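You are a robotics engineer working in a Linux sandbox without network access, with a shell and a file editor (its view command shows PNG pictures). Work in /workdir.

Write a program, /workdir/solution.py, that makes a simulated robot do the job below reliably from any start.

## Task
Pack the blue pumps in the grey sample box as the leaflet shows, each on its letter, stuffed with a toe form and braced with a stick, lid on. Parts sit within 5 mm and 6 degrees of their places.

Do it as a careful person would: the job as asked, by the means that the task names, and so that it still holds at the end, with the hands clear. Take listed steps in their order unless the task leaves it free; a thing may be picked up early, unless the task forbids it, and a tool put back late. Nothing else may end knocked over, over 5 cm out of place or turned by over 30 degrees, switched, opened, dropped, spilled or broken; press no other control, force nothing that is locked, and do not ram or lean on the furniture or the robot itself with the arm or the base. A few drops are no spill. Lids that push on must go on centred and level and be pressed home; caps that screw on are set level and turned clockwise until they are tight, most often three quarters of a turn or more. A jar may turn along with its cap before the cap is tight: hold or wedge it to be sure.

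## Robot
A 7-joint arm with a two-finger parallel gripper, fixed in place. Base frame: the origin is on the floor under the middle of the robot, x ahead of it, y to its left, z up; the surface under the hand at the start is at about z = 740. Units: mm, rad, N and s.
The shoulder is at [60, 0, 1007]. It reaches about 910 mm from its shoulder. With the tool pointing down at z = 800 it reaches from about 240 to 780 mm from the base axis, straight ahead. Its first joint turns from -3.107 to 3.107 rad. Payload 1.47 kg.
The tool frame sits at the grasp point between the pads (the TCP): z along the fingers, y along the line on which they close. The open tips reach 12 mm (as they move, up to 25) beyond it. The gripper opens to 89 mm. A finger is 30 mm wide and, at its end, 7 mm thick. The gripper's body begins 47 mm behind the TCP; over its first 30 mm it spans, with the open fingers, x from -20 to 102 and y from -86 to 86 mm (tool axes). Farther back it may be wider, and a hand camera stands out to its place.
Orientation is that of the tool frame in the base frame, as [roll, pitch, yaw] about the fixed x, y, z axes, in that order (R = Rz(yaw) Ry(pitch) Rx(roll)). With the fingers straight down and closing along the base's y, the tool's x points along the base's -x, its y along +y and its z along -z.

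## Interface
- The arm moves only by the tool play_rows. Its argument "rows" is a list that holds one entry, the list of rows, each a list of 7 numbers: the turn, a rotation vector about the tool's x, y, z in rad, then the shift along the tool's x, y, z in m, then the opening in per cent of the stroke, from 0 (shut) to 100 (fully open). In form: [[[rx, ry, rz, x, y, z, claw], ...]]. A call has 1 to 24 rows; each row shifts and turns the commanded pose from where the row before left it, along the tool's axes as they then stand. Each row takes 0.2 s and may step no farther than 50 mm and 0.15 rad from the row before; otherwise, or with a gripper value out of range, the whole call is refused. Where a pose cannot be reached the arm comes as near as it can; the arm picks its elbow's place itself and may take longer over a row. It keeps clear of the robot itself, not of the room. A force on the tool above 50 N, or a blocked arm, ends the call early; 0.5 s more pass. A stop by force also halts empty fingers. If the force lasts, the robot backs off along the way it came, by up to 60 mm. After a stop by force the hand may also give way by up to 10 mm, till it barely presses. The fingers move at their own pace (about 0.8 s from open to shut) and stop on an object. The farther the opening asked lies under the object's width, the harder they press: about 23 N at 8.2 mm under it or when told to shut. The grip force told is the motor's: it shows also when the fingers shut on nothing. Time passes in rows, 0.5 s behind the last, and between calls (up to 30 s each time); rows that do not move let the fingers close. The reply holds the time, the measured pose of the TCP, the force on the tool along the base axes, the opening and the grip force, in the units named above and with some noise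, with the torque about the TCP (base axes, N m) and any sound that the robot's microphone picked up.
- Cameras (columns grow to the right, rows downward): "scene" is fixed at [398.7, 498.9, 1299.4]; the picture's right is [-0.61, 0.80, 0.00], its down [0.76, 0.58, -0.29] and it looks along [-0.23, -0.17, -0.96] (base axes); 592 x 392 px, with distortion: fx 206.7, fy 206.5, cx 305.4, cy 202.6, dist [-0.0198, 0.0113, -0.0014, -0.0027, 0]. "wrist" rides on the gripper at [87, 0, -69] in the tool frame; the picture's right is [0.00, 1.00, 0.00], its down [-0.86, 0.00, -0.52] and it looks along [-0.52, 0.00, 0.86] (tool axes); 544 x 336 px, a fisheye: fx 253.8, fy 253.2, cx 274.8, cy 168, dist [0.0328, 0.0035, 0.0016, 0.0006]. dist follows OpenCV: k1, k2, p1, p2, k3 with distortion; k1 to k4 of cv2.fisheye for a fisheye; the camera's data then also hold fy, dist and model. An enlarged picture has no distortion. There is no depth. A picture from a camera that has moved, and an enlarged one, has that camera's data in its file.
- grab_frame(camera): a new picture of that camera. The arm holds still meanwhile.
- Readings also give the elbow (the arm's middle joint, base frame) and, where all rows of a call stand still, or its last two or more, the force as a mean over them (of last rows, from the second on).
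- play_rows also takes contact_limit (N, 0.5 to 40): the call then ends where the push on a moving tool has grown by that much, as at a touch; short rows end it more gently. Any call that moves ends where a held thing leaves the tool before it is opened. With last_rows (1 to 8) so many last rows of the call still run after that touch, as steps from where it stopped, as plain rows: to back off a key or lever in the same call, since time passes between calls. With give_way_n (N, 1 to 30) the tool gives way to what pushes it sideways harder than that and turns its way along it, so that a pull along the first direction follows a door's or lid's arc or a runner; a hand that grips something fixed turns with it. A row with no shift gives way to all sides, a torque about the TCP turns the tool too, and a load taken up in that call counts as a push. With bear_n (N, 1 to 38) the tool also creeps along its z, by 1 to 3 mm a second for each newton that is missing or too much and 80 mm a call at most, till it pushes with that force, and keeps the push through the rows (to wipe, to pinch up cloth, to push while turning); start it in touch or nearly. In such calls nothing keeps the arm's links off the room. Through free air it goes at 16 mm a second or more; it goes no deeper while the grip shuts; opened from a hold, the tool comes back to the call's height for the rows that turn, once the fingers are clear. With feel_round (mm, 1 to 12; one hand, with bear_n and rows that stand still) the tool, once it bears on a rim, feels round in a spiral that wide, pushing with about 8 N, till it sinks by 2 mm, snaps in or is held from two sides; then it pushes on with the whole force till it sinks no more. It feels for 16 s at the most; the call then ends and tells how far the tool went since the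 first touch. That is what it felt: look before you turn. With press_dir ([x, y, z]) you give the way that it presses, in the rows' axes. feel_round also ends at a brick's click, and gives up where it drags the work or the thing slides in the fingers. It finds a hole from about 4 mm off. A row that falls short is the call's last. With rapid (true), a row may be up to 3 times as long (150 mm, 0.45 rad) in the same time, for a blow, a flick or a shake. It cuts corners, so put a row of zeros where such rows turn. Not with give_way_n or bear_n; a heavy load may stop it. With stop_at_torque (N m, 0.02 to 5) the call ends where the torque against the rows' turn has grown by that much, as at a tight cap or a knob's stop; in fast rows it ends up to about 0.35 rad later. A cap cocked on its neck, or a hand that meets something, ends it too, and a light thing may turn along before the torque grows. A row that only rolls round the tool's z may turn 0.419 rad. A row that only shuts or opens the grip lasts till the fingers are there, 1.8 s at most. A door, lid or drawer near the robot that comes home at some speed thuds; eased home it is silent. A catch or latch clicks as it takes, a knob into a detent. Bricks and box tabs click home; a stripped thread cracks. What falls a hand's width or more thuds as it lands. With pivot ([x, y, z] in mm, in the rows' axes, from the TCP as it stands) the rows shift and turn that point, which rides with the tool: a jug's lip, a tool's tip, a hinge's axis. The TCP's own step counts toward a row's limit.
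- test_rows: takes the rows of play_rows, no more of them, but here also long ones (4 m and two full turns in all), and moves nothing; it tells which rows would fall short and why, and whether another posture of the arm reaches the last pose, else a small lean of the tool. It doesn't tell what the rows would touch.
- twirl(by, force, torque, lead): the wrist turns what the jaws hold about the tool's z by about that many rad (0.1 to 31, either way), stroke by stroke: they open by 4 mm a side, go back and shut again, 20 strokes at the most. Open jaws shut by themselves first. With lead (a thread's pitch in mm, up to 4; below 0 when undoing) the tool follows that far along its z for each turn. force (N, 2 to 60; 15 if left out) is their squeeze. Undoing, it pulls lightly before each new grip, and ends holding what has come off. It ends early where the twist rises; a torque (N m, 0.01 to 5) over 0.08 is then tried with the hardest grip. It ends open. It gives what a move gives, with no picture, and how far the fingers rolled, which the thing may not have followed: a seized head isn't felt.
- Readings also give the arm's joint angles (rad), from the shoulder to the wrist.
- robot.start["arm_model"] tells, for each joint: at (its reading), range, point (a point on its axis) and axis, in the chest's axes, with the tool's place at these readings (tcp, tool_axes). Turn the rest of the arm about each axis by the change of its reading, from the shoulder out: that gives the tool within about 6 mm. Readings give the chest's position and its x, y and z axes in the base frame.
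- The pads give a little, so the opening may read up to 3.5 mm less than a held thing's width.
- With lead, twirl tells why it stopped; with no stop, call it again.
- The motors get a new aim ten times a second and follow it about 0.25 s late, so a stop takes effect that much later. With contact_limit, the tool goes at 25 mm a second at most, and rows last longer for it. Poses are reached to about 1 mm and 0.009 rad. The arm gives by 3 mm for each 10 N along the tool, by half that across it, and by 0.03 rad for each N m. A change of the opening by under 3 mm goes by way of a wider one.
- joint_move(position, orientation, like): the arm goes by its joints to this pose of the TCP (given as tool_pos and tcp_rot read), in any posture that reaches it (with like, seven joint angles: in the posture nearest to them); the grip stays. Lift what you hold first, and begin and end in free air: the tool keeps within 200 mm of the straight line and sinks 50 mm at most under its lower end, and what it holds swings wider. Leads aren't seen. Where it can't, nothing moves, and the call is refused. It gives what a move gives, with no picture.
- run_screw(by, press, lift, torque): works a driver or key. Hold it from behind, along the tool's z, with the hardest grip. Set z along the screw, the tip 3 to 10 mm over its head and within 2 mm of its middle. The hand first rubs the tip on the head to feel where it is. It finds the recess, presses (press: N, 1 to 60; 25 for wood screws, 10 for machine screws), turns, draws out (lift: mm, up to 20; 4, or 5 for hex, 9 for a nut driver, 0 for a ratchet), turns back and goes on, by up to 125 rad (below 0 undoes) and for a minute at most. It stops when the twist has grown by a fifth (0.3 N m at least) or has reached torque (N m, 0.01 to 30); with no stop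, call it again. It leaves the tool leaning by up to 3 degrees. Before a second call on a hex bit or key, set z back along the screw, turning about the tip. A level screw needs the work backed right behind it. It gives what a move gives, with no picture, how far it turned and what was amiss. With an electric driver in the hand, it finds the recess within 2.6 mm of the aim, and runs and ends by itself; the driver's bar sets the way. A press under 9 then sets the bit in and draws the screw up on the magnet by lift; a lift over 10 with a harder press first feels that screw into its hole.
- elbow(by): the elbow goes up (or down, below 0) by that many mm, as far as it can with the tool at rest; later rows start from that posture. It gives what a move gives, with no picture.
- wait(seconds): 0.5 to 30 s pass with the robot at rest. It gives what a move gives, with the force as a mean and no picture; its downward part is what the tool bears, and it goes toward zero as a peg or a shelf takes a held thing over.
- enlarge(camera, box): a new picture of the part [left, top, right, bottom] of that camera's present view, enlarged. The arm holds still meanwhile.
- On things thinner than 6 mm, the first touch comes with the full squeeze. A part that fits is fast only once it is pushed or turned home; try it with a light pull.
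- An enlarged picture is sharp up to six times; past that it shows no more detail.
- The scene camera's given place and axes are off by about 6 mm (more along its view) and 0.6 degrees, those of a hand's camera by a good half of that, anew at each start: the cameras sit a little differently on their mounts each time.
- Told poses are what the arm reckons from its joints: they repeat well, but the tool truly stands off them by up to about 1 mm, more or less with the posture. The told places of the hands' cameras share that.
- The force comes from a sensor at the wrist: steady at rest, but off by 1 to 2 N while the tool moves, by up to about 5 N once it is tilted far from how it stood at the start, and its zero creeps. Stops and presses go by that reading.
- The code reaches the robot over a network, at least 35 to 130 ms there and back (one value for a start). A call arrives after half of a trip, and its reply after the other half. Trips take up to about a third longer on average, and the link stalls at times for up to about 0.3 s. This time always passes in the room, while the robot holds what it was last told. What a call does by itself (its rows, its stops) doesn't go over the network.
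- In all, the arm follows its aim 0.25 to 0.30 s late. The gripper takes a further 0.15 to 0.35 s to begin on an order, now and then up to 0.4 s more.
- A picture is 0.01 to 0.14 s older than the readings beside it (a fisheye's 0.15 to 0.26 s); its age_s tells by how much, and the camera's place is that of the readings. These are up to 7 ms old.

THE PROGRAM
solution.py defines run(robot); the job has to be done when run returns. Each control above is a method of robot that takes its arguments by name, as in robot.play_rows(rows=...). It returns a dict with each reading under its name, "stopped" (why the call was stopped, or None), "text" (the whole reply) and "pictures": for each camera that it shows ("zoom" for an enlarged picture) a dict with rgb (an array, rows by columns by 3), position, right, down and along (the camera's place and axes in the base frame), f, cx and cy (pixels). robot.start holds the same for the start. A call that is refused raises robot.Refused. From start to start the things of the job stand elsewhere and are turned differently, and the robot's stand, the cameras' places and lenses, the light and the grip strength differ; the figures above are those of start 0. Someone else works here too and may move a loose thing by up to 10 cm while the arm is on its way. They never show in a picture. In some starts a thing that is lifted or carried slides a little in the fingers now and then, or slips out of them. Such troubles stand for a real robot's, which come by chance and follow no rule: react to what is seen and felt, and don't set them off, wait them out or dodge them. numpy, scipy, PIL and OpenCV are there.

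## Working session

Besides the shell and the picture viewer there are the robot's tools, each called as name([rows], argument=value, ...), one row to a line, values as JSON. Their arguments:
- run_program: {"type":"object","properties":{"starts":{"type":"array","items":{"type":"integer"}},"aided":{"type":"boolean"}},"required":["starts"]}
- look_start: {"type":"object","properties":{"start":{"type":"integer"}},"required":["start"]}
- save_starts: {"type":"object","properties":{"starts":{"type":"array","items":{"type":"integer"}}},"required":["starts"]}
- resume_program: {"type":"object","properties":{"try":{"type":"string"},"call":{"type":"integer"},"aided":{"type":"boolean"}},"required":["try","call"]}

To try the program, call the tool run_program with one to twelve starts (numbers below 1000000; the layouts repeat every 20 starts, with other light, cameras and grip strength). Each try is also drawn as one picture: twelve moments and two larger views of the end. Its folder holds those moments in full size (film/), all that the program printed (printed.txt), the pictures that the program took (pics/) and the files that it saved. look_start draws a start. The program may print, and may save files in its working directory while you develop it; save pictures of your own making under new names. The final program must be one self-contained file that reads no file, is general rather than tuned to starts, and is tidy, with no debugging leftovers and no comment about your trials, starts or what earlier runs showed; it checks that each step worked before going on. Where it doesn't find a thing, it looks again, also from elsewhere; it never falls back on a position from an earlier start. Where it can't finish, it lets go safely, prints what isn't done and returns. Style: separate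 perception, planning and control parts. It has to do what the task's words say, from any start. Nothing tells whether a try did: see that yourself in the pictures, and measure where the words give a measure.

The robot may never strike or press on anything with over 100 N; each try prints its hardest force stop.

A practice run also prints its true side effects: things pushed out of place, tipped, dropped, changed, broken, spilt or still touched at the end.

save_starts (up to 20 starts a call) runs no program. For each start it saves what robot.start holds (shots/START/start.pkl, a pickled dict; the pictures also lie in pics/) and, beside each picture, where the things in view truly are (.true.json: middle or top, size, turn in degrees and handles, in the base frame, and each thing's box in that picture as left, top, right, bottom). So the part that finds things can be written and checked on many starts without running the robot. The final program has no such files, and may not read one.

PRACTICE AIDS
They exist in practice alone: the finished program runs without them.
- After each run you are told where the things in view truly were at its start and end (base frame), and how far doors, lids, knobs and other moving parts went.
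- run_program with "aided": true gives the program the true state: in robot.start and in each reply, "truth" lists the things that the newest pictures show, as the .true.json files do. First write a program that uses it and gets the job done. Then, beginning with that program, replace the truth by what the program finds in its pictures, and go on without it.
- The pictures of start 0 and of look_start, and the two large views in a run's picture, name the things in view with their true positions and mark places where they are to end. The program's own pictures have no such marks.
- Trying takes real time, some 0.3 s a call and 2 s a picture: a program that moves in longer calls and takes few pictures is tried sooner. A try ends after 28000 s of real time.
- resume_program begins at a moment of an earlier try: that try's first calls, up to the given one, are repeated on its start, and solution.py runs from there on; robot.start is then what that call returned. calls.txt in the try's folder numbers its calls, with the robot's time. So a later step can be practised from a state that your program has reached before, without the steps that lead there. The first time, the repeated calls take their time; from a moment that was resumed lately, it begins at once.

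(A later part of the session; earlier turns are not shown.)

run_program(starts=[300,301,302,303,304,305,306,307,308,309,311,315])

```text
start 300: the program ran to its end; ended at 707 s after 320 calls; force stops 0; side effects: none; picture: runs/083_start300/film.png
truly, at the start (base frame, mm): sample box middle [365.0, 390.0, 787.0], turned -45.0 degrees; sample box lid middle [126.0, 577.0, 756.0], turned 44.0 degrees; box divider middle [252.0, 272.0, 775.0], turned -44.0 degrees; left blue pump middle [553.0, 119.0, 781.0], turned -136.0 degrees; pulp toe form middle [548.0, 238.0, 755.0], turned -130.0 degrees; shoe stick middle [721.0, 229.0, 759.0], turned -96.0 degrees; right blue pump middle [487.0, 27.0, 781.0], turned -131.0 degrees; pulp toe form middle [630.0, 157.0, 755.0], turned -135.0 degrees; shoe stick middle [726.0, 271.0, 759.0], turned -96.0 degrees; drying sachet middle [700.0, 94.0, 748.0], turned -37.0 degrees
truly, at the end (base frame, mm): sample box middle [363.0, 392.0, 787.0], turned -46.0 degrees; sample box lid middle [364.0, 393.0, 820.0], turned -46.0 degrees; leaflet middle [510.0, 510.0, 963.0], turned -45.0 degrees; stick rest middle [724.0, 250.0, 750.0], turned -6.0 degrees
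truly, parts that move: pink shoebox right inner wall turns from 90 (shut) to 0 (open) degrees: 0 at the start, 0 to 0 on the way, 0 at the end; pink shoebox right wall top turns from 90 (shut) to 0 (open) degrees: 0 at the start, 0 to 0 on the way, 0 at the end

start 301: the program ran to its end; ended at 816 s after 372 calls; force stops 0; side effects: none; picture: runs/083_start301/film.png
truly, at the start (base frame, mm): sample box middle [522.0, -7.0, 787.0], turned -90.0 degrees; sample box lid middle [501.0, 333.0, 756.0], turned 3.0 degrees; box divider middle [360.0, 45.0, 775.0], turned -93.0 degrees; left blue pump middle [468.0, -314.0, 781.0], turned -180.0 degrees; pulp toe form middle [559.0, -215.0, 755.0], turned -179.0 degrees; shoe stick middle [635.0, -359.0, 759.0], turned -166.0 degrees; right blue pump middle [364.0, -326.0, 781.0], turned 177.0 degrees; pulp toe form middle [556.0, -334.0, 755.0], turned -180.0 degrees; shoe stick middle [675.0, -349.0, 759.0], turned -166.0 degrees; drying sachet middle [547.0, -405.0, 748.0], turned -89.0 degrees; leaflet middle [722.0, 0.0, 963.0], turned -90.0 degrees
truly, at the end (base frame, mm): sample box middle [522.0, -6.0, 787.0], turned -90.0 degrees; sample box lid middle [522.0, -4.0, 820.0], turned -90.0 degrees; leaflet middle [722.0, 0.0, 963.0], turned -90.0 degrees; stick rest middle [654.0, -354.0, 750.0], turned -76.0 degrees
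truly, parts that move: pink shoebox right inner wall turns from 90 (shut) to 0 (open) degrees: 0 at the start, 0 to 0 on the way, 0 at the end; pink shoebox right wall top turns from 90 (shut) to 0 (open) degrees: 0 at the start, 0 to 0 on the way, 0 at the end; pink shoebox right outer wall turns from 90 (shut) to 0 (open) degrees: -0 at the start, -0 to -0 on the way, -0 at the end
Once more: the divider is not under the hand.
Once more: the divider is not where it was.
Once more: the toe form does not sit well in the fingers.
Once more: the toe form does not sit well in the fingers.

start 302: the program ran to its end; ended at 778 s after 366 calls; force stops 0; side effects: none; picture: runs/083_start302/film.png
truly, at the start (base frame, mm): sample box middle [520.0, 17.0, 787.0], turned -84.0 degrees; sample box lid middle [496.0, 322.0, 756.0], turned -7.0 degrees; box divider middle [355.0, 35.0, 775.0], turned -93.0 degrees; left blue pump middle [470.0, -320.0, 781.0], turned 178.0 degrees; pulp toe form middle [584.0, -228.0, 755.0], turned 168.0 degrees; shoe stick middle [674.0, -299.0, 759.0], turned 165.0 degrees; right blue pump middle [362.0, -311.0, 781.0], turned 179.0 degrees; pulp toe form middle [577.0, -315.0, 755.0], turned 167.0 degrees; shoe stick middle [714.0, -310.0, 759.0], turned 165.0 degrees; drying sachet middle [564.0, -408.0, 748.0], turned -76.0 degrees; stick rest middle [694.0, -305.0, 750.0], turned -105.0 degrees; flannel middle [456.0, -593.0, 757.0], its own corners [[350.0, -578.0, 742.0], [440.0, -631.0, 742.0], [558.0, -621.0, 741.0], [480.0, -529.0, 741.0]], 23% lying open; leaflet middle [722.0, 0.0, 963.0], turned -90.0 degrees
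truly, at the end (base frame, mm): sample box middle [521.0, 17.0, 787.0], turned -84.0 degrees; sample box lid middle [521.0, 18.0, 820.0], turned -84.0 degrees; leaflet middle [722.0, 0.0, 963.0], turned -90.0 degrees; stick rest middle [693.0, -304.0, 750.0], turned -105.0 degrees
truly, parts that move: pink shoebox right inner wall turns from 90 (shut) to 0 (open) degrees: 0 at the start, 0 to 0 on the way, 0 at the end; pink shoebox right wall top turns from 90 (shut) to 0 (open) degrees: 0 at the start, 0 to 0 on the way, 0 at the end; pink shoebox right outer wall turns from 90 (shut) to 0 (open) degrees: -0 at the start, -0 to -0 on the way, -0 at the end
Once more: the lid is not where it was.

start 303: the program ran to its end; ended at 785 s after 362 calls; force stops 0; side effects: none; picture: runs/083_start303/film.png
truly, at the start (base frame, mm): sample box middle [524.0, 9.0, 787.0], turned -86.0 degrees; sample box lid middle [510.0, 289.0, 756.0], turned 1.0 degrees; box divider middle [355.0, 30.0, 775.0], turned -88.0 degrees; left blue pump middle [470.0, -307.0, 781.0], turned 179.0 degrees; pulp toe form middle [571.0, -218.0, 755.0], turned 167.0 degrees; shoe stick middle [662.0, -293.0, 759.0], turned 169.0 degrees; right blue pump middle [368.0, -325.0, 781.0], turned -179.0 degrees; pulp toe form middle [558.0, -347.0, 755.0], turned 169.0 degrees; shoe stick middle [703.0, -300.0, 759.0], turned 169.0 degrees; drying sachet middle [557.0, -421.0, 748.0], turned -83.0 degrees; heel tip carton middle [741.0, 251.0, 752.0], turned -163.0 degrees; flannel middle [456.0, -593.0, 757.0], its own corners [[350.0, -578.0, 742.0], [440.0, -631.0, 742.0], [558.0, -621.0, 741.0], [480.0, -529.0, 741.0]], 23% lying open
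truly, at the end (base frame, mm): sample box middle [524.0, 10.0, 787.0], turned -86.0 degrees; sample box lid middle [524.0, 11.0, 820.0], turned -86.0 degrees; leaflet middle [722.0, 0.0, 963.0], turned -90.0 degrees; stick rest middle [682.0, -296.0, 750.0], turned -101.0 degrees
truly, parts that move: pink shoebox right inner wall turns from 90 (shut) to 0 (open) degrees: 0 at the start, 0 to 0 on the way, 0 at the end; pink shoebox right wall top turns from 90 (shut) to 0 (open) degrees: 0 at the start, 0 to 0 on the way, 0 at the end; pink shoebox right outer wall turns from 90 (shut) to 0 (open) degrees: -0 at the start, -0 to -0 on the way, -0 at the end
Once more: the left pump is not where it was.
Once more: the toe form does not sit well in the fingers.
Once more: the toe form does not sit well in the fingers.

start 304: the program ran to its end; ended at 743 s after 344 calls; force stops 0; side effects: none; picture: runs/083_start304/film.png
truly, at the start (base frame, mm): sample box middle [336.0, 393.0, 787.0], turned -52.0 degrees; sample box lid middle [112.0, 579.0, 756.0], turned 45.0 degrees; box divider middle [239.0, 251.0, 775.0], turned -45.0 degrees; left blue pump middle [558.0, 108.0, 781.0], turned -135.0 degrees; pulp toe form middle [569.0, 226.0, 755.0], turned -140.0 degrees; shoe stick middle [661.0, 238.0, 759.0], turned -129.0 degrees; right blue pump middle [474.0, 46.0, 781.0], turned -142.0 degrees; pulp toe form middle [655.0, 142.0, 755.0], turned -139.0 degrees; shoe stick middle [687.0, 271.0, 759.0], turned -129.0 degrees; drying sachet middle [715.0, 108.0, 748.0], turned -54.0 degrees; heel tip carton middle [291.0, 752.0, 752.0], turned -145.0 degrees; stick rest middle [674.0, 254.0, 750.0], turned -39.0 degrees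; leaflet middle [510.0, 511.0, 963.0], turned -45.0 degrees
truly, at the end (base frame, mm): sample box middle [336.0, 394.0, 787.0], turned -38.0 degrees; sample box lid middle [336.0, 395.0, 820.0], turned -38.0 degrees; leaflet middle [510.0, 511.0, 963.0], turned -45.0 degrees; stick rest middle [675.0, 255.0, 750.0], turned -38.0 degrees
truly, parts that move: pink shoebox right inner wall turns from 90 (shut) to 0 (open) degrees: 0 at the start, 0 to 0 on the way, 0 at the end; pink shoebox right wall top turns from 90 (shut) to 0 (open) degrees: 0 at the start, 0 to 0 on the way, 0 at the end

start 305: the program ran to its end; ended at 815 s after 384 calls; force stops 0; side effects: none; picture: runs/083_start305/film.png
truly, at the start (base frame, mm): sample box middle [336.0, 394.0, 787.0], turned -50.0 degrees; sample box lid middle [124.0, 598.0, 756.0], turned 42.0 degrees; box divider middle [262.0, 244.0, 775.0], turned -46.0 degrees; left blue pump middle [553.0, 109.0, 781.0], turned -135.0 degrees; pulp toe form middle [540.0, 254.0, 755.0], turned -145.0 degrees; shoe stick middle [669.0, 262.0, 759.0], turned -147.0 degrees; right blue pump middle [490.0, 46.0, 781.0], turned -135.0 degrees; pulp toe form middle [611.0, 194.0, 755.0], turned -114.0 degrees; shoe stick middle [705.0, 285.0, 759.0], turned -147.0 degrees; drying sachet middle [720.0, 126.0, 748.0], turned -39.0 degrees; heel tip carton middle [291.0, 744.0, 752.0], turned -118.0 degrees; stick rest middle [687.0, 273.0, 750.0], turned -57.0 degrees; flannel middle [742.0, -97.0, 757.0], its own corners [[656.0, -161.0, 742.0], [757.0, -135.0, 742.0], [834.0, -45.0, 741.0], [714.0, -35.0, 741.0]], 23% lying open; leaflet middle [510.0, 510.0, 963.0], turned -45.0 degrees
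truly, at the end (base frame, mm): sample box middle [325.0, 386.0, 787.0], turned -40.0 degrees; sample box lid middle [328.0, 386.0, 820.0], turned -40.0 degrees; leaflet middle [510.0, 510.0, 963.0], turned -45.0 degrees; stick rest middle [687.0, 273.0, 750.0], turned -57.0 degrees
truly, parts that move: pink shoebox right inner wall turns from 90 (shut) to 0 (open) degrees: 0 at the start, 0 to 0 on the way, 0 at the end; pink shoebox right wall top turns from 90 (shut) to 0 (open) degrees: 0 at the start, 0 to 0 on the way, 0 at the end; pink shoebox right outer wall turns from 90 (shut) to 0 (open) degrees: -0 at the start, -0 to -0 on the way, -0 at the end
Once more: the lid does not go in.

start 306: the program ran to its end; ended at 704 s after 326 calls; force stops 0; side effects: none; picture: runs/083_start306/film.png
truly, at the start (base frame, mm): sample box middle [520.0, 37.0, 787.0], turned -82.0 degrees; sample box lid middle [501.0, 325.0, 756.0], turned -2.0 degrees; box divider middle [360.0, 0.0, 775.0], turned -90.0 degrees; left blue pump middle [473.0, -296.0, 781.0], turned 179.0 degrees; pulp toe form middle [576.0, -248.0, 755.0], turned 173.0 degrees; shoe stick middle [676.0, -305.0, 759.0], turned 163.0 degrees; right blue pump middle [367.0, -306.0, 781.0], turned -176.0 degrees; pulp toe form middle [576.0, -365.0, 755.0], turned 175.0 degrees; shoe stick middle [717.0, -317.0, 759.0], turned 163.0 degrees; drying sachet middle [566.0, -434.0, 748.0], turned -94.0 degrees; heel tip carton middle [716.0, 249.0, 752.0], turned -165.0 degrees; leaflet middle [722.0, 0.0, 963.0], turned -90.0 degrees
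truly, at the end (base frame, mm): sample box middle [520.0, 37.0, 787.0], turned -82.0 degrees; sample box lid middle [520.0, 39.0, 820.0], turned -82.0 degrees; leaflet middle [722.0, 0.0, 963.0], turned -90.0 degrees; stick rest middle [696.0, -311.0, 750.0], turned -107.0 degrees
truly, parts that move: pink shoebox right inner wall turns from 90 (shut) to 0 (open) degrees: 0 at the start, 0 to 0 on the way, 0 at the end; pink shoebox right wall top turns from 90 (shut) to 0 (open) degrees: 0 at the start, 0 to 0 on the way, 0 at the end; pink shoebox right outer wall turns from 90 (shut) to 0 (open) degrees: -0 at the start, -0 to -0 on the way, -0 at the end

start 307: the program ran to its end; ended at 754 s after 340 calls; force stops 0; side effects: none; picture: runs/083_start307/film.png
truly, at the start (base frame, mm): sample box middle [360.0, 387.0, 787.0], turned -43.0 degrees; sample box lid middle [144.0, 576.0, 756.0], turned 43.0 degrees; box divider middle [247.0, 271.0, 775.0], turned -35.0 degrees; left blue pump middle [553.0, 109.0, 781.0], turned -135.0 degrees; pulp toe form middle [562.0, 276.0, 755.0], turned -138.0 degrees; shoe stick middle [716.0, 206.0, 759.0], turned -109.0 degrees; right blue pump middle [488.0, 25.0, 781.0], turned -134.0 degrees; pulp toe form middle [603.0, 172.0, 755.0], turned -129.0 degrees; shoe stick middle [730.0, 246.0, 759.0], turned -109.0 degrees; drying sachet middle [694.0, 93.0, 748.0], turned -41.0 degrees; heel tip carton middle [327.0, 733.0, 752.0], turned -112.0 degrees; leaflet middle [510.0, 510.0, 963.0], turned -45.0 degrees
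truly, at the end (base frame, mm): sample box lid middle [359.0, 387.0, 820.0], turned -43.0 degrees; leaflet middle [510.0, 510.0, 963.0], turned -45.0 degrees
truly, parts that move: pink shoebox right inner wall turns from 90 (shut) to 0 (open) degrees: 0 at the start, 0 to 0 on the way, 0 at the end; pink shoebox right wall top turns from 90 (shut) to 0 (open) degrees: 0 at the start, 0 to 0 on the way, 0 at the end

start 308: the program ran to its end; ended at 781 s after 373 calls; force stops 0; side effects: none; picture: runs/083_start308/film.png
truly, at the start (base frame, mm): sample box middle [343.0, 404.0, 787.0], turned -40.0 degrees; sample box lid middle [108.0, 581.0, 756.0], turned 44.0 degrees; box divider middle [254.0, 263.0, 775.0], turned -43.0 degrees; left blue pump middle [558.0, 107.0, 781.0], turned -134.0 degrees; pulp toe form middle [545.0, 266.0, 755.0], turned -146.0 degrees; shoe stick middle [675.0, 263.0, 759.0], turned -149.0 degrees; right blue pump middle [490.0, 46.0, 781.0], turned -135.0 degrees; pulp toe form middle [639.0, 159.0, 755.0], turned -136.0 degrees; shoe stick middle [711.0, 285.0, 759.0], turned -149.0 degrees; drying sachet middle [697.0, 124.0, 748.0], turned -39.0 degrees; heel tip carton middle [331.0, 729.0, 752.0], turned -160.0 degrees; leaflet middle [510.0, 510.0, 963.0], turned -45.0 degrees; stick rest middle [692.0, 274.0, 750.0], turned -59.0 degrees
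truly, at the end (base frame, mm): sample box middle [340.0, 406.0, 787.0], turned -40.0 degrees; sample box lid middle [342.0, 406.0, 820.0], turned -40.0 degrees; leaflet middle [510.0, 510.0, 963.0], turned -45.0 degrees; stick rest middle [693.0, 274.0, 750.0], turned -59.0 degrees
truly, parts that move: pink shoebox right inner wall turns from 90 (shut) to 0 (open) degrees: 0 at the start, 0 to 0 on the way, 0 at the end; pink shoebox right wall top turns from 90 (shut) to 0 (open) degrees: 0 at the start, 0 to 0 on the way, 0 at the end; pink shoebox right outer wall turns from 90 (shut) to 0 (open) degrees: -0 at the start, -0 to -0 on the way, -0 at the end
Once more: the toe form is not under the hand.
Once more: the toe form is not where it was.
Once more: stopped in row 6: the held thing left the tool; the commanded pose is now the measured one.
Once more: the box is not where it was.

start 309: the program ran to its end; ended at 782 s after 380 calls; force stops 0; side effects: none; picture: runs/083_start309/film.png
truly, at the start (base frame, mm): sample box middle [531.0, 119.0, 787.0], turned -89.0 degrees; sample box lid middle [496.0, 435.0, 756.0], turned 3.0 degrees; box divider middle [372.0, 77.0, 775.0], turned -91.0 degrees; left blue pump middle [475.0, -209.0, 781.0], turned -179.0 degrees; pulp toe form middle [566.0, -125.0, 755.0], turned 169.0 degrees; shoe stick middle [685.0, -194.0, 759.0], turned -169.0 degrees; right blue pump middle [369.0, -205.0, 781.0], turned -177.0 degrees; pulp toe form middle [560.0, -234.0, 755.0], turned 179.0 degrees; shoe stick middle [726.0, -186.0, 759.0], turned -169.0 degrees; drying sachet middle [579.0, -306.0, 748.0], turned -91.0 degrees; flannel middle [456.0, -493.0, 757.0], its own corners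 [[350.0, -478.0, 742.0], [440.0, -531.0, 742.0], [558.0, -521.0, 741.0], [480.0, -429.0, 741.0]], 23% lying open
truly, at the end (base frame, mm): sample box middle [532.0, 122.0, 787.0], turned -90.0 degrees; sample box lid middle [532.0, 124.0, 820.0], turned -90.0 degrees; leaflet middle [722.0, 100.0, 963.0], turned -90.0 degrees; stick rest middle [705.0, -190.0, 750.0], turned -79.0 degrees
truly, parts that move: pink shoebox right inner wall turns from 90 (shut) to 0 (open) degrees: 0 at the start, 0 to 0 on the way, 0 at the end
Once more: stopped in row 11: the held thing left the tool; the commanded pose is now the measured one.
Once more: stopped in row 16: the held thing left the tool; the commanded pose is now the measured one.
Once more: the sachet is not in the box.

start 311: the program ran to its end; ended at 755 s after 343 calls; force stops 0; side effects: none; picture: runs/083_start311/film.png
truly, at the start (base frame, mm): sample box middle [414.0, 93.0, 787.0], turned -97.0 degrees; sample box lid middle [402.0, 425.0, 756.0], turned -8.0 degrees; box divider middle [250.0, 100.0, 775.0], turned -88.0 degrees; left blue pump middle [368.0, -214.0, 781.0], turned -180.0 degrees; pulp toe form middle [530.0, -140.0, 755.0], turned 175.0 degrees; shoe stick middle [612.0, -207.0, 759.0], turned -174.0 degrees; right blue pump middle [263.0, -227.0, 781.0], turned 179.0 degrees; pulp toe form middle [452.0, -176.0, 755.0], turned -165.0 degrees; shoe stick middle [654.0, -202.0, 759.0], turned -174.0 degrees; drying sachet middle [531.0, -266.0, 748.0], turned -125.0 degrees; leaflet middle [622.0, 100.0, 963.0], turned -90.0 degrees; stick rest middle [632.0, -205.0, 750.0], turned -84.0 degrees
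truly, at the end (base frame, mm): sample box middle [414.0, 93.0, 787.0], turned -97.0 degrees; sample box lid middle [413.0, 91.0, 820.0], turned -97.0 degrees; leaflet middle [622.0, 100.0, 963.0], turned -90.0 degrees; stick rest middle [632.0, -205.0, 750.0], turned -84.0 degrees
truly, parts that move: pink shoebox right inner wall turns from 90 (shut) to 0 (open) degrees: 0 at the start, 0 to 0 on the way, 0 at the end
Once more: the toe form is not under the hand.
Once more: the toe form is not where it was.

start 315: the program ran to its end; ended at 708 s after 319 calls; force stops 0; side effects: none; picture: runs/083_start315/film.png
truly, at the start (base frame, mm): sample box middle [364.0, 357.0, 787.0], turned -44.0 degrees; sample box lid middle [146.0, 537.0, 756.0], turned 44.0 degrees; box divider middle [257.0, 251.0, 775.0], turned -48.0 degrees; left blue pump middle [550.0, 111.0, 781.0], turned -135.0 degrees; pulp toe form middle [560.0, 251.0, 755.0], turned -147.0 degrees; shoe stick middle [665.0, 263.0, 759.0], turned -142.0 degrees; right blue pump middle [473.0, 41.0, 781.0], turned -132.0 degrees; pulp toe form middle [638.0, 147.0, 755.0], turned -131.0 degrees; shoe stick middle [698.0, 289.0, 759.0], turned -142.0 degrees; drying sachet middle [713.0, 116.0, 748.0], turned -27.0 degrees; heel tip carton middle [297.0, 696.0, 752.0], turned -123.0 degrees; leaflet middle [510.0, 510.0, 963.0], turned -45.0 degrees
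truly, at the end (base frame, mm): sample box middle [363.0, 359.0, 787.0], turned -45.0 degrees; sample box lid middle [362.0, 360.0, 820.0], turned -44.0 degrees; leaflet middle [510.0, 510.0, 963.0], turned -45.0 degrees; stick rest middle [682.0, 276.0, 750.0], turned -52.0 degrees
truly, parts that move: pink shoebox right inner wall turns from 90 (shut) to 0 (open) degrees: 0 at the start, 0 to 0 on the way, 0 at the end; pink shoebox right wall top turns from 90 (shut) to 0 (open) degrees: 0 at the start, 0 to 0 on the way, 0 at the end
```

```bash
cd /workdir; export OMP_NUM_THREADS=1 OPENBLAS_NUM_THREADS=1; python3 dev/chk.py 083 | grep -v "Once more"
```

```text
083_start300 divi 1.9/2 pump 1.1/1 pump 1.0/1 form 1.2/0 form 1.6/2 stic 1.8/1 stic 0.7/1 cart 1.2/2 sach 1.3/2
083_start301 divi 1.2/0 pump 1.7/1 pump 1.0/0 form 1.6/1 form 1.1/1 stic 1.0/0 stic 1.0/1 cart 0.9/3 sach 1.2/1
083_start302 divi 1.9/1 pump 1.3/1 pump 0.7/0 form 1.4/1 form 2.7/1 stic 2.3/0 stic 1.1/0 cart 1.4/3 sach 2.2/1
083_start303 divi 1.7/1 pump 1.3/1 pump 0.3/1 form 1.9/1 form 2.9/1 stic 1.2/1 stic 2.3/1 cart 1.1/2 sach 1.4/1
083_start304 divi 1.6/1 pump 1.5/1 pump 1.3/1 form 1.4/1 form 0.6/1 stic 1.7/1 stic 0.9/1 cart 1.3/1 sach 0.5/1
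083_start305 divi 1.4/1 pump 0.7/0 pump 0.5/1 form 0.8/1 form 1.7/1 stic 1.8/0 stic 0.7/1 cart 1.5/2 sach 0.6/3
083_start306 divi 2.3/2 pump 1.4/1 pump 0.5/0 form 0.2/1 form 1.9/1 stic 1.7/0 stic 0.6/0 cart 1.6/2 sach 1.5/1
083_start307 divi 1.9/2 pump 1.0/0 pump 2.1/1 form 0.6/1 form 1.9/2 stic 1.7/1 stic 1.4/1 cart 0.4/2 sach 1.9/1
083_start308 divi 2.0/1 pump 1.8/1 pump 1.9/0 form 0.4/0 form 0.7/1 stic 1.4/0 stic 1.1/1 cart 2.3/3 sach 2.2/1
083_start309 divi 1.2/1 pump 1.3/0 pump 0.9/1 form 1.8/0 form 1.1/2 stic 2.0/0 stic 1.2/1 cart 1.2/2 sach 0.7/1
083_start311 divi 1.3/1 pump 1.3/1 pump 0.3/1 form 1.4/1 form 1.4/2 stic 1.6/0 stic 1.2/1 cart 1.8/2 sach 0.8/1
083_start315 divi 1.2/0 pump 1.6/1 pump 0.4/0 form 1.0/1 form 0.9/2 stic 0.8/1 stic 0.8/1 cart 0.9/1 sach 0.9/1
```

View /workdir/dev/v/chk.png

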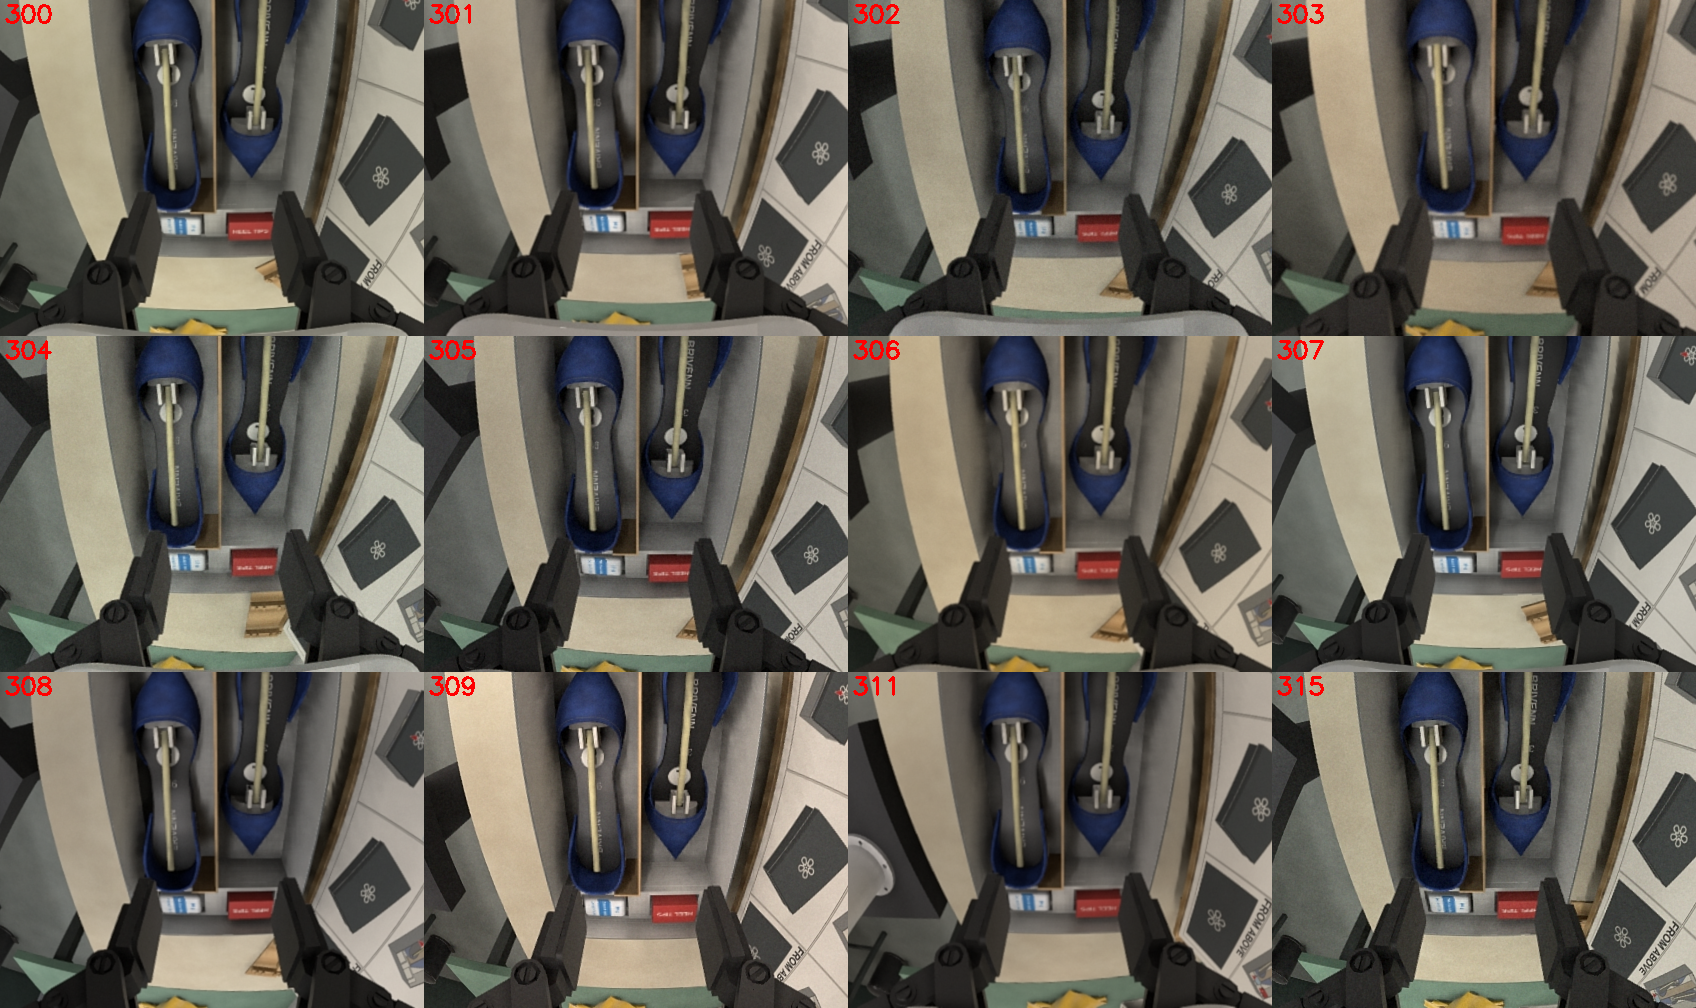

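```bash
cd /workdir; python3 - <<'E'
import cv2,numpy as np,glob
a=[]
for d in sorted(glob.glob('runs/083_*')):
    im=cv2.imread(sorted(glob.glob(d+'/film/*.png'))[-1]); im=cv2.resize(im,(416,260),interpolation=cv2.INTER_AREA)
    a.append(cv2.putText(im,d[-3:],(5,22),0,.7,(0,0,255),2))
cv2.imwrite('dev/v/t.png',np.vstack([np.hstack(a[i:i+4]) for i in (0,4,8)]))
E
```

```text
(no output)
```

View /workdir/dev/v/t.png

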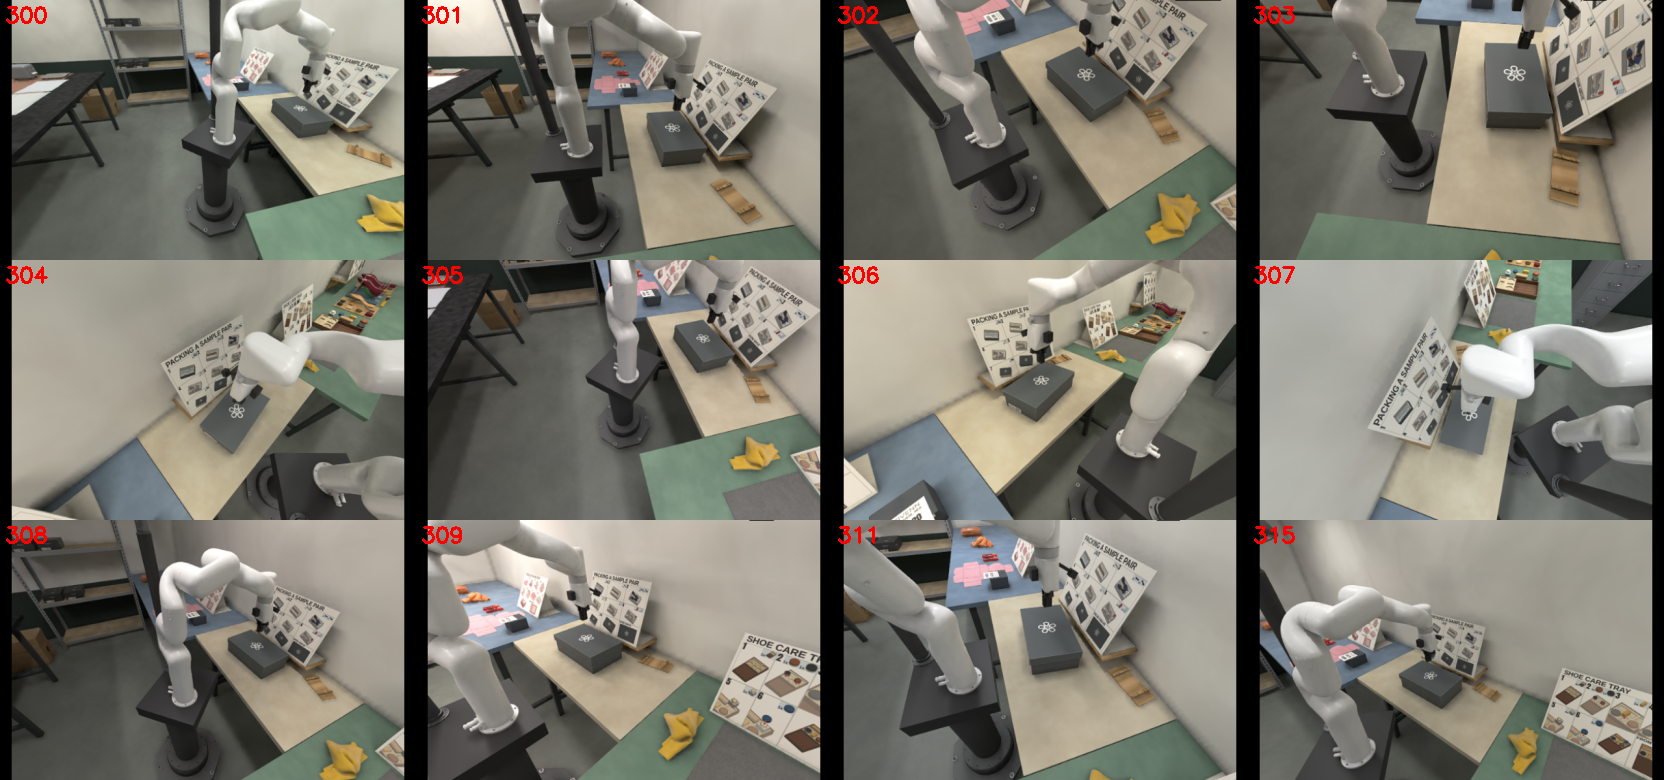

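run_program(starts=[310,312,313,314,316,317,318,319,322,324,326,331])

```text
start 310: the program ran to its end; ended at 675 s after 322 calls; force stops 0; side effects: none; picture: runs/084_start310/film.png
truly, at the start (base frame, mm): sample box middle [361.0, 354.0, 787.0], turned -46.0 degrees; sample box lid middle [152.0, 554.0, 756.0], turned 49.0 degrees; box divider middle [268.0, 236.0, 775.0], turned -44.0 degrees; left blue pump middle [553.0, 109.0, 781.0], turned -135.0 degrees; pulp toe form middle [561.0, 221.0, 755.0], turned -127.0 degrees; shoe stick middle [640.0, 240.0, 759.0], turned -140.0 degrees; right blue pump middle [481.0, 52.0, 781.0], turned -134.0 degrees; pulp toe form middle [632.0, 145.0, 755.0], turned -135.0 degrees; shoe stick middle [673.0, 267.0, 759.0], turned -140.0 degrees; drying sachet middle [747.0, 150.0, 748.0], turned -30.0 degrees; heel tip carton middle [299.0, 707.0, 752.0], turned -166.0 degrees; leaflet middle [510.0, 510.0, 963.0], turned -45.0 degrees
truly, at the end (base frame, mm): sample box middle [361.0, 354.0, 787.0], turned -46.0 degrees; sample box lid middle [361.0, 355.0, 820.0], turned -46.0 degrees; leaflet middle [510.0, 510.0, 963.0], turned -45.0 degrees; stick rest middle [656.0, 253.0, 750.0], turned -50.0 degrees
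truly, parts that move: pink shoebox right inner wall turns from 90 (shut) to 0 (open) degrees: 0 at the start, 0 to 0 on the way, 0 at the end; pink shoebox right wall top turns from 90 (shut) to 0 (open) degrees: 0 at the start, 0 to 0 on the way, 0 at the end; pink shoebox right outer wall turns from 90 (shut) to 0 (open) degrees: -0 at the start, -0 to -0 on the way, -0 at the end

start 312: the program ran to its end; ended at 727 s after 326 calls; force stops 0; side effects: none; picture: runs/084_start312/film.png
truly, at the start (base frame, mm): sample box middle [370.0, 357.0, 787.0], turned -41.0 degrees; sample box lid middle [126.0, 592.0, 756.0], turned 48.0 degrees; box divider middle [247.0, 264.0, 775.0], turned -46.0 degrees; left blue pump middle [553.0, 109.0, 781.0], turned -135.0 degrees; pulp toe form middle [572.0, 232.0, 755.0], turned -134.0 degrees; shoe stick middle [716.0, 201.0, 759.0], turned -128.0 degrees; right blue pump middle [478.0, 37.0, 781.0], turned -134.0 degrees; pulp toe form middle [632.0, 156.0, 755.0], turned -143.0 degrees; shoe stick middle [742.0, 235.0, 759.0], turned -128.0 degrees; drying sachet middle [694.0, 99.0, 748.0], turned -46.0 degrees; heel tip carton middle [332.0, 695.0, 752.0], turned -147.0 degrees; flannel middle [742.0, -97.0, 757.0], its own corners [[656.0, -161.0, 742.0], [757.0, -135.0, 742.0], [834.0, -45.0, 741.0], [714.0, -35.0, 741.0]], 23% lying open
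truly, at the end (base frame, mm): sample box middle [367.0, 359.0, 787.0], turned -41.0 degrees; sample box lid middle [366.0, 361.0, 820.0], turned -41.0 degrees; leaflet middle [510.0, 510.0, 963.0], turned -45.0 degrees; stick rest middle [730.0, 218.0, 750.0], turned -37.0 degrees
truly, parts that move: pink shoebox right inner wall turns from 90 (shut) to 0 (open) degrees: 0 at the start, 0 to 0 on the way, 0 at the end; pink shoebox right wall top turns from 90 (shut) to 0 (open) degrees: 0 at the start, 0 to 0 on the way, 0 at the end
Once more: the lid is not under the hand.

start 313: the program ran to its end; ended at 712 s after 339 calls; force stops 0; side effects: none; picture: runs/084_start313/film.png
truly, at the start (base frame, mm): sample box middle [364.0, 359.0, 787.0], turned -49.0 degrees; sample box lid middle [120.0, 587.0, 756.0], turned 37.0 degrees; box divider middle [208.0, 290.0, 775.0], turned -43.0 degrees; left blue pump middle [553.0, 109.0, 781.0], turned -135.0 degrees; pulp toe form middle [559.0, 227.0, 755.0], turned -135.0 degrees; shoe stick middle [641.0, 233.0, 759.0], turned -137.0 degrees; right blue pump middle [469.0, 29.0, 781.0], turned -134.0 degrees; pulp toe form middle [635.0, 147.0, 755.0], turned -136.0 degrees; shoe stick middle [672.0, 262.0, 759.0], turned -137.0 degrees; drying sachet middle [695.0, 94.0, 748.0], turned -52.0 degrees; heel tip carton middle [321.0, 718.0, 752.0], turned -126.0 degrees; leaflet middle [510.0, 510.0, 963.0], turned -45.0 degrees; stick rest middle [656.0, 247.0, 750.0], turned -47.0 degrees
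truly, at the end (base frame, mm): sample box middle [363.0, 360.0, 787.0], turned -49.0 degrees; sample box lid middle [363.0, 361.0, 820.0], turned -49.0 degrees; leaflet middle [510.0, 510.0, 963.0], turned -45.0 degrees; stick rest middle [657.0, 247.0, 750.0], turned -47.0 degrees
truly, parts that move: pink shoebox right inner wall turns from 90 (shut) to 0 (open) degrees: 0 at the start, 0 to 0 on the way, 0 at the end; pink shoebox right wall top turns from 90 (shut) to 0 (open) degrees: 0 at the start, 0 to 0 on the way, 0 at the end
Once more: stopped in row 17: the held thing left the tool; the commanded pose is now the measured one.

start 314: the program ran to its end; ended at 706 s after 337 calls; force stops 0; side effects: none; picture: runs/084_start314/film.png
truly, at the start (base frame, mm): sample box middle [348.0, 372.0, 787.0], turned -44.0 degrees; sample box lid middle [129.0, 587.0, 756.0], turned 47.0 degrees; box divider middle [247.0, 273.0, 775.0], turned -45.0 degrees; left blue pump middle [553.0, 109.0, 781.0], turned -135.0 degrees; pulp toe form middle [542.0, 247.0, 755.0], turned -123.0 degrees; shoe stick middle [679.0, 234.0, 759.0], turned -144.0 degrees; right blue pump middle [475.0, 43.0, 781.0], turned -135.0 degrees; pulp toe form middle [612.0, 173.0, 755.0], turned -140.0 degrees; shoe stick middle [713.0, 258.0, 759.0], turned -144.0 degrees; drying sachet middle [682.0, 114.0, 748.0], turned -47.0 degrees; heel tip carton middle [287.0, 743.0, 752.0], turned -118.0 degrees; leaflet middle [510.0, 510.0, 963.0], turned -45.0 degrees; stick rest middle [696.0, 246.0, 750.0], turned -54.0 degrees
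truly, at the end (base frame, mm): sample box middle [348.0, 372.0, 787.0], turned -44.0 degrees; sample box lid middle [347.0, 374.0, 820.0], turned -44.0 degrees; leaflet middle [510.0, 510.0, 963.0], turned -45.0 degrees; stick rest middle [696.0, 246.0, 750.0], turned -54.0 degrees
truly, parts that move: pink shoebox right inner wall turns from 90 (shut) to 0 (open) degrees: 0 at the start, 0 to 0 on the way, 0 at the end; pink shoebox right wall top turns from 90 (shut) to 0 (open) degrees: 0 at the start, 0 to 0 on the way, 0 at the end

start 316: the program ran to its end; ended at 674 s after 310 calls; force stops 0; side effects: none; picture: runs/084_start316/film.png
truly, at the start (base frame, mm): sample box middle [505.0, 15.0, 787.0], turned -90.0 degrees; sample box lid middle [486.0, 314.0, 756.0], turned -6.0 degrees; box divider middle [361.0, 6.0, 775.0], turned -89.0 degrees; left blue pump middle [468.0, -314.0, 781.0], turned -180.0 degrees; pulp toe form middle [575.0, -245.0, 755.0], turned -170.0 degrees; shoe stick middle [666.0, -283.0, 759.0], turned 161.0 degrees; right blue pump middle [379.0, -314.0, 781.0], turned -180.0 degrees; pulp toe form middle [562.0, -329.0, 755.0], turned -180.0 degrees; shoe stick middle [706.0, -297.0, 759.0], turned 161.0 degrees; drying sachet middle [550.0, -403.0, 748.0], turned -69.0 degrees; heel tip carton middle [744.0, 319.0, 752.0], turned 160.0 degrees
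truly, at the end (base frame, mm): sample box middle [505.0, 16.0, 787.0], turned -90.0 degrees; sample box lid middle [506.0, 18.0, 820.0], turned -90.0 degrees; leaflet middle [722.0, 0.0, 963.0], turned -90.0 degrees; stick rest middle [685.0, -290.0, 750.0], turned -109.0 degrees
truly, parts that move: pink shoebox right inner wall turns from 90 (shut) to 0 (open) degrees: 0 at the start, 0 to 0 on the way, 0 at the end; pink shoebox right wall top turns from 90 (shut) to 0 (open) degrees: 0 at the start, 0 to 0 on the way, 0 at the end; pink shoebox right outer wall turns from 90 (shut) to 0 (open) degrees: -0 at the start, -0 to -0 on the way, -0 at the end
Once more: the divider is not under the hand.
Once more: the divider is not where it was.

start 317: the program ran to its end; ended at 709 s after 342 calls; force stops 0; side effects: none; picture: runs/084_start317/film.png
truly, at the start (base frame, mm): sample box middle [373.0, 374.0, 787.0], turned -41.0 degrees; sample box lid middle [105.0, 599.0, 756.0], turned 47.0 degrees; box divider middle [275.0, 239.0, 775.0], turned -45.0 degrees; left blue pump middle [569.0, 106.0, 781.0], turned -135.0 degrees; pulp toe form middle [559.0, 252.0, 755.0], turned -148.0 degrees; shoe stick middle [684.0, 254.0, 759.0], turned -133.0 degrees; right blue pump middle [473.0, 50.0, 781.0], turned -134.0 degrees; pulp toe form middle [634.0, 197.0, 755.0], turned -118.0 degrees; shoe stick middle [713.0, 284.0, 759.0], turned -133.0 degrees; drying sachet middle [703.0, 125.0, 748.0], turned -53.0 degrees; heel tip carton middle [280.0, 738.0, 752.0], turned -107.0 degrees
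truly, at the end (base frame, mm): sample box middle [372.0, 376.0, 787.0], turned -42.0 degrees; sample box lid middle [372.0, 376.0, 820.0], turned -42.0 degrees; leaflet middle [510.0, 510.0, 963.0], turned -45.0 degrees; stick rest middle [698.0, 269.0, 750.0], turned -44.0 degrees
truly, parts that move: pink shoebox right inner wall turns from 90 (shut) to 0 (open) degrees: 0 at the start, 0 to 0 on the way, 0 at the end; pink shoebox right wall top turns from 90 (shut) to 0 (open) degrees: 0 at the start, 0 to 0 on the way, 0 at the end; pink shoebox right outer wall turns from 90 (shut) to 0 (open) degrees: -0 at the start, -0 to -0 on the way, -0 at the end
Once more: the divider is not under the hand.
Once more: the divider is not where it was.
Once more: the divider is not where it was.
Once more: the divider is not where it was.

start 318: the program ran to its end; ended at 761 s after 364 calls; force stops 0; side effects: none; picture: runs/084_start318/film.png
truly, at the start (base frame, mm): sample box middle [363.0, 376.0, 787.0], turned -43.0 degrees; sample box lid middle [117.0, 581.0, 756.0], turned 48.0 degrees; box divider middle [235.0, 272.0, 775.0], turned -39.0 degrees; left blue pump middle [553.0, 109.0, 781.0], turned -135.0 degrees; pulp toe form middle [547.0, 248.0, 755.0], turned -132.0 degrees; shoe stick middle [681.0, 215.0, 759.0], turned -127.0 degrees; right blue pump middle [468.0, 38.0, 781.0], turned -137.0 degrees; pulp toe form middle [601.0, 188.0, 755.0], turned -134.0 degrees; shoe stick middle [706.0, 249.0, 759.0], turned -127.0 degrees; drying sachet middle [691.0, 94.0, 748.0], turned -61.0 degrees; heel tip carton middle [329.0, 699.0, 752.0], turned -109.0 degrees; stick rest middle [693.0, 232.0, 750.0],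 turned -37.0 degrees; flannel middle [742.0, -97.0, 757.0], its own corners [[656.0, -161.0, 742.0], [757.0, -135.0, 742.0], [834.0, -45.0, 741.0], [714.0, -35.0, 741.0]], 23% lying open; leaflet middle [510.0, 510.0, 963.0], turned -45.0 degrees
truly, at the end (base frame, mm): sample box lid middle [360.0, 378.0, 820.0], turned -43.0 degrees; leaflet middle [510.0, 510.0, 963.0], turned -45.0 degrees; stick rest middle [693.0, 232.0, 750.0], turned -37.0 degrees
truly, parts that move: pink shoebox right inner wall turns from 90 (shut) to 0 (open) degrees: 0 at the start, 0 to 0 on the way, 0 at the end; pink shoebox right wall top turns from 90 (shut) to 0 (open) degrees: 0 at the start, 0 to 0 on the way, 0 at the end
Once more: the toe form does not sit well in the fingers.
Once more: the toe form does not sit well in the fingers.

start 319: the program ran to its end; ended at 882 s after 430 calls; force stops 0; side effects: none; picture: runs/084_start319/film.png
truly, at the start (base frame, mm): sample box middle [523.0, -2.0, 787.0], turned -94.0 degrees; sample box lid middle [495.0, 344.0, 756.0], turned -1.0 degrees; box divider middle [355.0, -35.0, 775.0], turned -90.0 degrees; left blue pump middle [473.0, -320.0, 781.0], turned 178.0 degrees; pulp toe form middle [561.0, -253.0, 755.0], turned 178.0 degrees; shoe stick middle [625.0, -357.0, 759.0], turned 179.0 degrees; right blue pump middle [360.0, -305.0, 781.0], turned -179.0 degrees; pulp toe form middle [558.0, -356.0, 755.0], turned -176.0 degrees; shoe stick middle [667.0, -358.0, 759.0], turned 179.0 degrees; drying sachet middle [556.0, -425.0, 748.0], turned -90.0 degrees; heel tip carton middle [710.0, 298.0, 752.0], turned -154.0 degrees
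truly, at the end (base frame, mm): sample box middle [523.0, 1.0, 787.0], turned -95.0 degrees; sample box lid middle [523.0, 3.0, 820.0], turned -95.0 degrees; leaflet middle [722.0, 0.0, 963.0], turned -90.0 degrees; stick rest middle [645.0, -357.0, 750.0], turned -91.0 degrees
truly, parts that move: pink shoebox right inner wall turns from 90 (shut) to 0 (open) degrees: 0 at the start, 0 to 0 on the way, 0 at the end; pink shoebox right wall top turns from 90 (shut) to 0 (open) degrees: 0 at the start, 0 to 0 on the way, 0 at the end; pink shoebox right outer wall turns from 90 (shut) to 0 (open) degrees: -0 at the start, -0 to -0 on the way, -0 at the end
Once more: stopped in row 13: the held thing left the tool; the commanded pose is now the measured one.
Once more: stopped in row 7: the held thing left the tool; the commanded pose is now the measured one.
Once more: stopped in row 11: the held thing left the tool; the commanded pose is now the measured one.
Once more: the right pump is not where it was.
Once more: stopped in row 8: the held thing left the tool; the commanded pose is now the measured one.

start 322: the program ran to its end; ended at 743 s after 347 calls; force stops 0; side effects: none; picture: runs/084_start322/film.png
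truly, at the start (base frame, mm): sample box middle [520.0, 17.0, 787.0], turned -84.0 degrees; sample box lid middle [496.0, 322.0, 756.0], turned -7.0 degrees; box divider middle [355.0, 35.0, 775.0], turned -93.0 degrees; left blue pump middle [470.0, -320.0, 781.0], turned 178.0 degrees; pulp toe form middle [584.0, -228.0, 755.0], turned 168.0 degrees; shoe stick middle [674.0, -299.0, 759.0], turned 165.0 degrees; right blue pump middle [362.0, -311.0, 781.0], turned 179.0 degrees; pulp toe form middle [577.0, -315.0, 755.0], turned 167.0 degrees; shoe stick middle [714.0, -310.0, 759.0], turned 165.0 degrees; drying sachet middle [564.0, -408.0, 748.0], turned -76.0 degrees; leaflet middle [722.0, 0.0, 963.0], turned -90.0 degrees; stick rest middle [694.0, -305.0, 750.0], turned -105.0 degrees
truly, at the end (base frame, mm): sample box middle [520.0, 18.0, 787.0], turned -84.0 degrees; sample box lid middle [521.0, 19.0, 820.0], turned -84.0 degrees; leaflet middle [722.0, 0.0, 963.0], turned -90.0 degrees; stick rest middle [694.0, -305.0, 750.0], turned -105.0 degrees
truly, parts that move: pink shoebox right inner wall turns from 90 (shut) to 0 (open) degrees: 0 at the start, 0 to 0 on the way, 0 at the end; pink shoebox right wall top turns from 90 (shut) to 0 (open) degrees: 0 at the start, 0 to 0 on the way, 0 at the end; pink shoebox right outer wall turns from 90 (shut) to 0 (open) degrees: -0 at the start, -0 to -0 on the way, -0 at the end

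start 324: the program ran to its end; ended at 694 s after 327 calls; force stops 0; side effects: none; picture: runs/084_start324/film.png
truly, at the start (base frame, mm): sample box middle [336.0, 393.0, 787.0], turned -52.0 degrees; sample box lid middle [112.0, 579.0, 756.0], turned 45.0 degrees; box divider middle [239.0, 251.0, 775.0], turned -45.0 degrees; left blue pump middle [558.0, 108.0, 781.0], turned -135.0 degrees; pulp toe form middle [569.0, 226.0, 755.0], turned -140.0 degrees; shoe stick middle [661.0, 238.0, 759.0], turned -129.0 degrees; right blue pump middle [474.0, 46.0, 781.0], turned -142.0 degrees; pulp toe form middle [655.0, 142.0, 755.0], turned -139.0 degrees; shoe stick middle [687.0, 271.0, 759.0], turned -129.0 degrees; drying sachet middle [715.0, 108.0, 748.0], turned -54.0 degrees; heel tip carton middle [291.0, 752.0, 752.0], turned -145.0 degrees; leaflet middle [510.0, 511.0, 963.0], turned -45.0 degrees
truly, at the end (base frame, mm): sample box middle [337.0, 326.0, 787.0], turned -55.0 degrees; sample box lid middle [336.0, 327.0, 820.0], turned -55.0 degrees; leaflet middle [510.0, 511.0, 963.0], turned -45.0 degrees; stick rest middle [674.0, 254.0, 750.0], turned -39.0 degrees
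truly, parts that move: pink shoebox right inner wall turns from 90 (shut) to 0 (open) degrees: 0 at the start, 0 to 0 on the way, 0 at the end; pink shoebox right wall top turns from 90 (shut) to 0 (open) degrees: 0 at the start, 0 to 0 on the way, 0 at the end
Once more: the box is not where it was.

start 326: the program ran to its end; ended at 751 s after 346 calls; force stops 0; side effects: none; picture: runs/084_start326/film.png
truly, at the start (base frame, mm): sample box middle [520.0, 37.0, 787.0], turned -82.0 degrees; sample box lid middle [501.0, 325.0, 756.0], turned -2.0 degrees; box divider middle [360.0, 0.0, 775.0], turned -90.0 degrees; left blue pump middle [473.0, -296.0, 781.0], turned 179.0 degrees; pulp toe form middle [576.0, -248.0, 755.0], turned 173.0 degrees; shoe stick middle [676.0, -305.0, 759.0], turned 163.0 degrees; right blue pump middle [367.0, -306.0, 781.0], turned -176.0 degrees; pulp toe form middle [576.0, -365.0, 755.0], turned 175.0 degrees; shoe stick middle [717.0, -317.0, 759.0], turned 163.0 degrees; drying sachet middle [566.0, -434.0, 748.0], turned -94.0 degrees; heel tip carton middle [716.0, 249.0, 752.0], turned -165.0 degrees; leaflet middle [722.0, 0.0, 963.0], turned -90.0 degrees; size label middle [352.0, 650.0, 815.0], turned -90.0 degrees; label feeder middle [389.0, 650.0, 777.0], turned -90.0 degrees
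truly, at the end (base frame, mm): sample box middle [521.0, 40.0, 787.0], turned -83.0 degrees; sample box lid middle [521.0, 40.0, 820.0], turned -83.0 degrees; leaflet middle [722.0, 0.0, 963.0], turned -90.0 degrees; stick rest middle [696.0, -311.0, 750.0], turned -107.0 degrees
truly, parts that move: pink shoebox right inner wall turns from 90 (shut) to 0 (open) degrees: 0 at the start, 0 to 0 on the way, 0 at the end; pink shoebox right wall top turns from 90 (shut) to 0 (open) degrees: 0 at the start, 0 to 0 on the way, 0 at the end; pink shoebox right outer wall turns from 90 (shut) to 0 (open) degrees: -0 at the start, -0 to -0 on the way, -0 at the end

start 331: the program ran to its end; ended at 780 s after 364 calls; force stops 0; side effects: none; picture: runs/084_start331/film.png
truly, at the start (base frame, mm): sample box middle [414.0, 93.0, 787.0], turned -97.0 degrees; sample box lid middle [402.0, 425.0, 756.0], turned -8.0 degrees; box divider middle [250.0, 100.0, 775.0], turned -88.0 degrees; left blue pump middle [368.0, -214.0, 781.0], turned -180.0 degrees; pulp toe form middle [530.0, -140.0, 755.0], turned 175.0 degrees; shoe stick middle [612.0, -207.0, 759.0], turned -174.0 degrees; right blue pump middle [263.0, -227.0, 781.0], turned 179.0 degrees; pulp toe form middle [452.0, -176.0, 755.0], turned -165.0 degrees; shoe stick middle [654.0, -202.0, 759.0], turned -174.0 degrees; drying sachet middle [531.0, -266.0, 748.0], turned -125.0 degrees; leaflet middle [622.0, 100.0, 963.0], turned -90.0 degrees; stick rest middle [632.0, -205.0, 750.0], turned -84.0 degrees
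truly, at the end (base frame, mm): sample box middle [414.0, 94.0, 787.0], turned -97.0 degrees; sample box lid middle [414.0, 96.0, 820.0], turned -97.0 degrees; leaflet middle [622.0, 100.0, 963.0], turned -90.0 degrees; stick rest middle [632.0, -205.0, 750.0], turned -84.0 degrees
truly, parts that move: pink shoebox right inner wall turns from 90 (shut) to 0 (open) degrees: 0 at the start, 0 to 0 on the way, 0 at the end
Once more: the divider does not sit well in the fingers.
```

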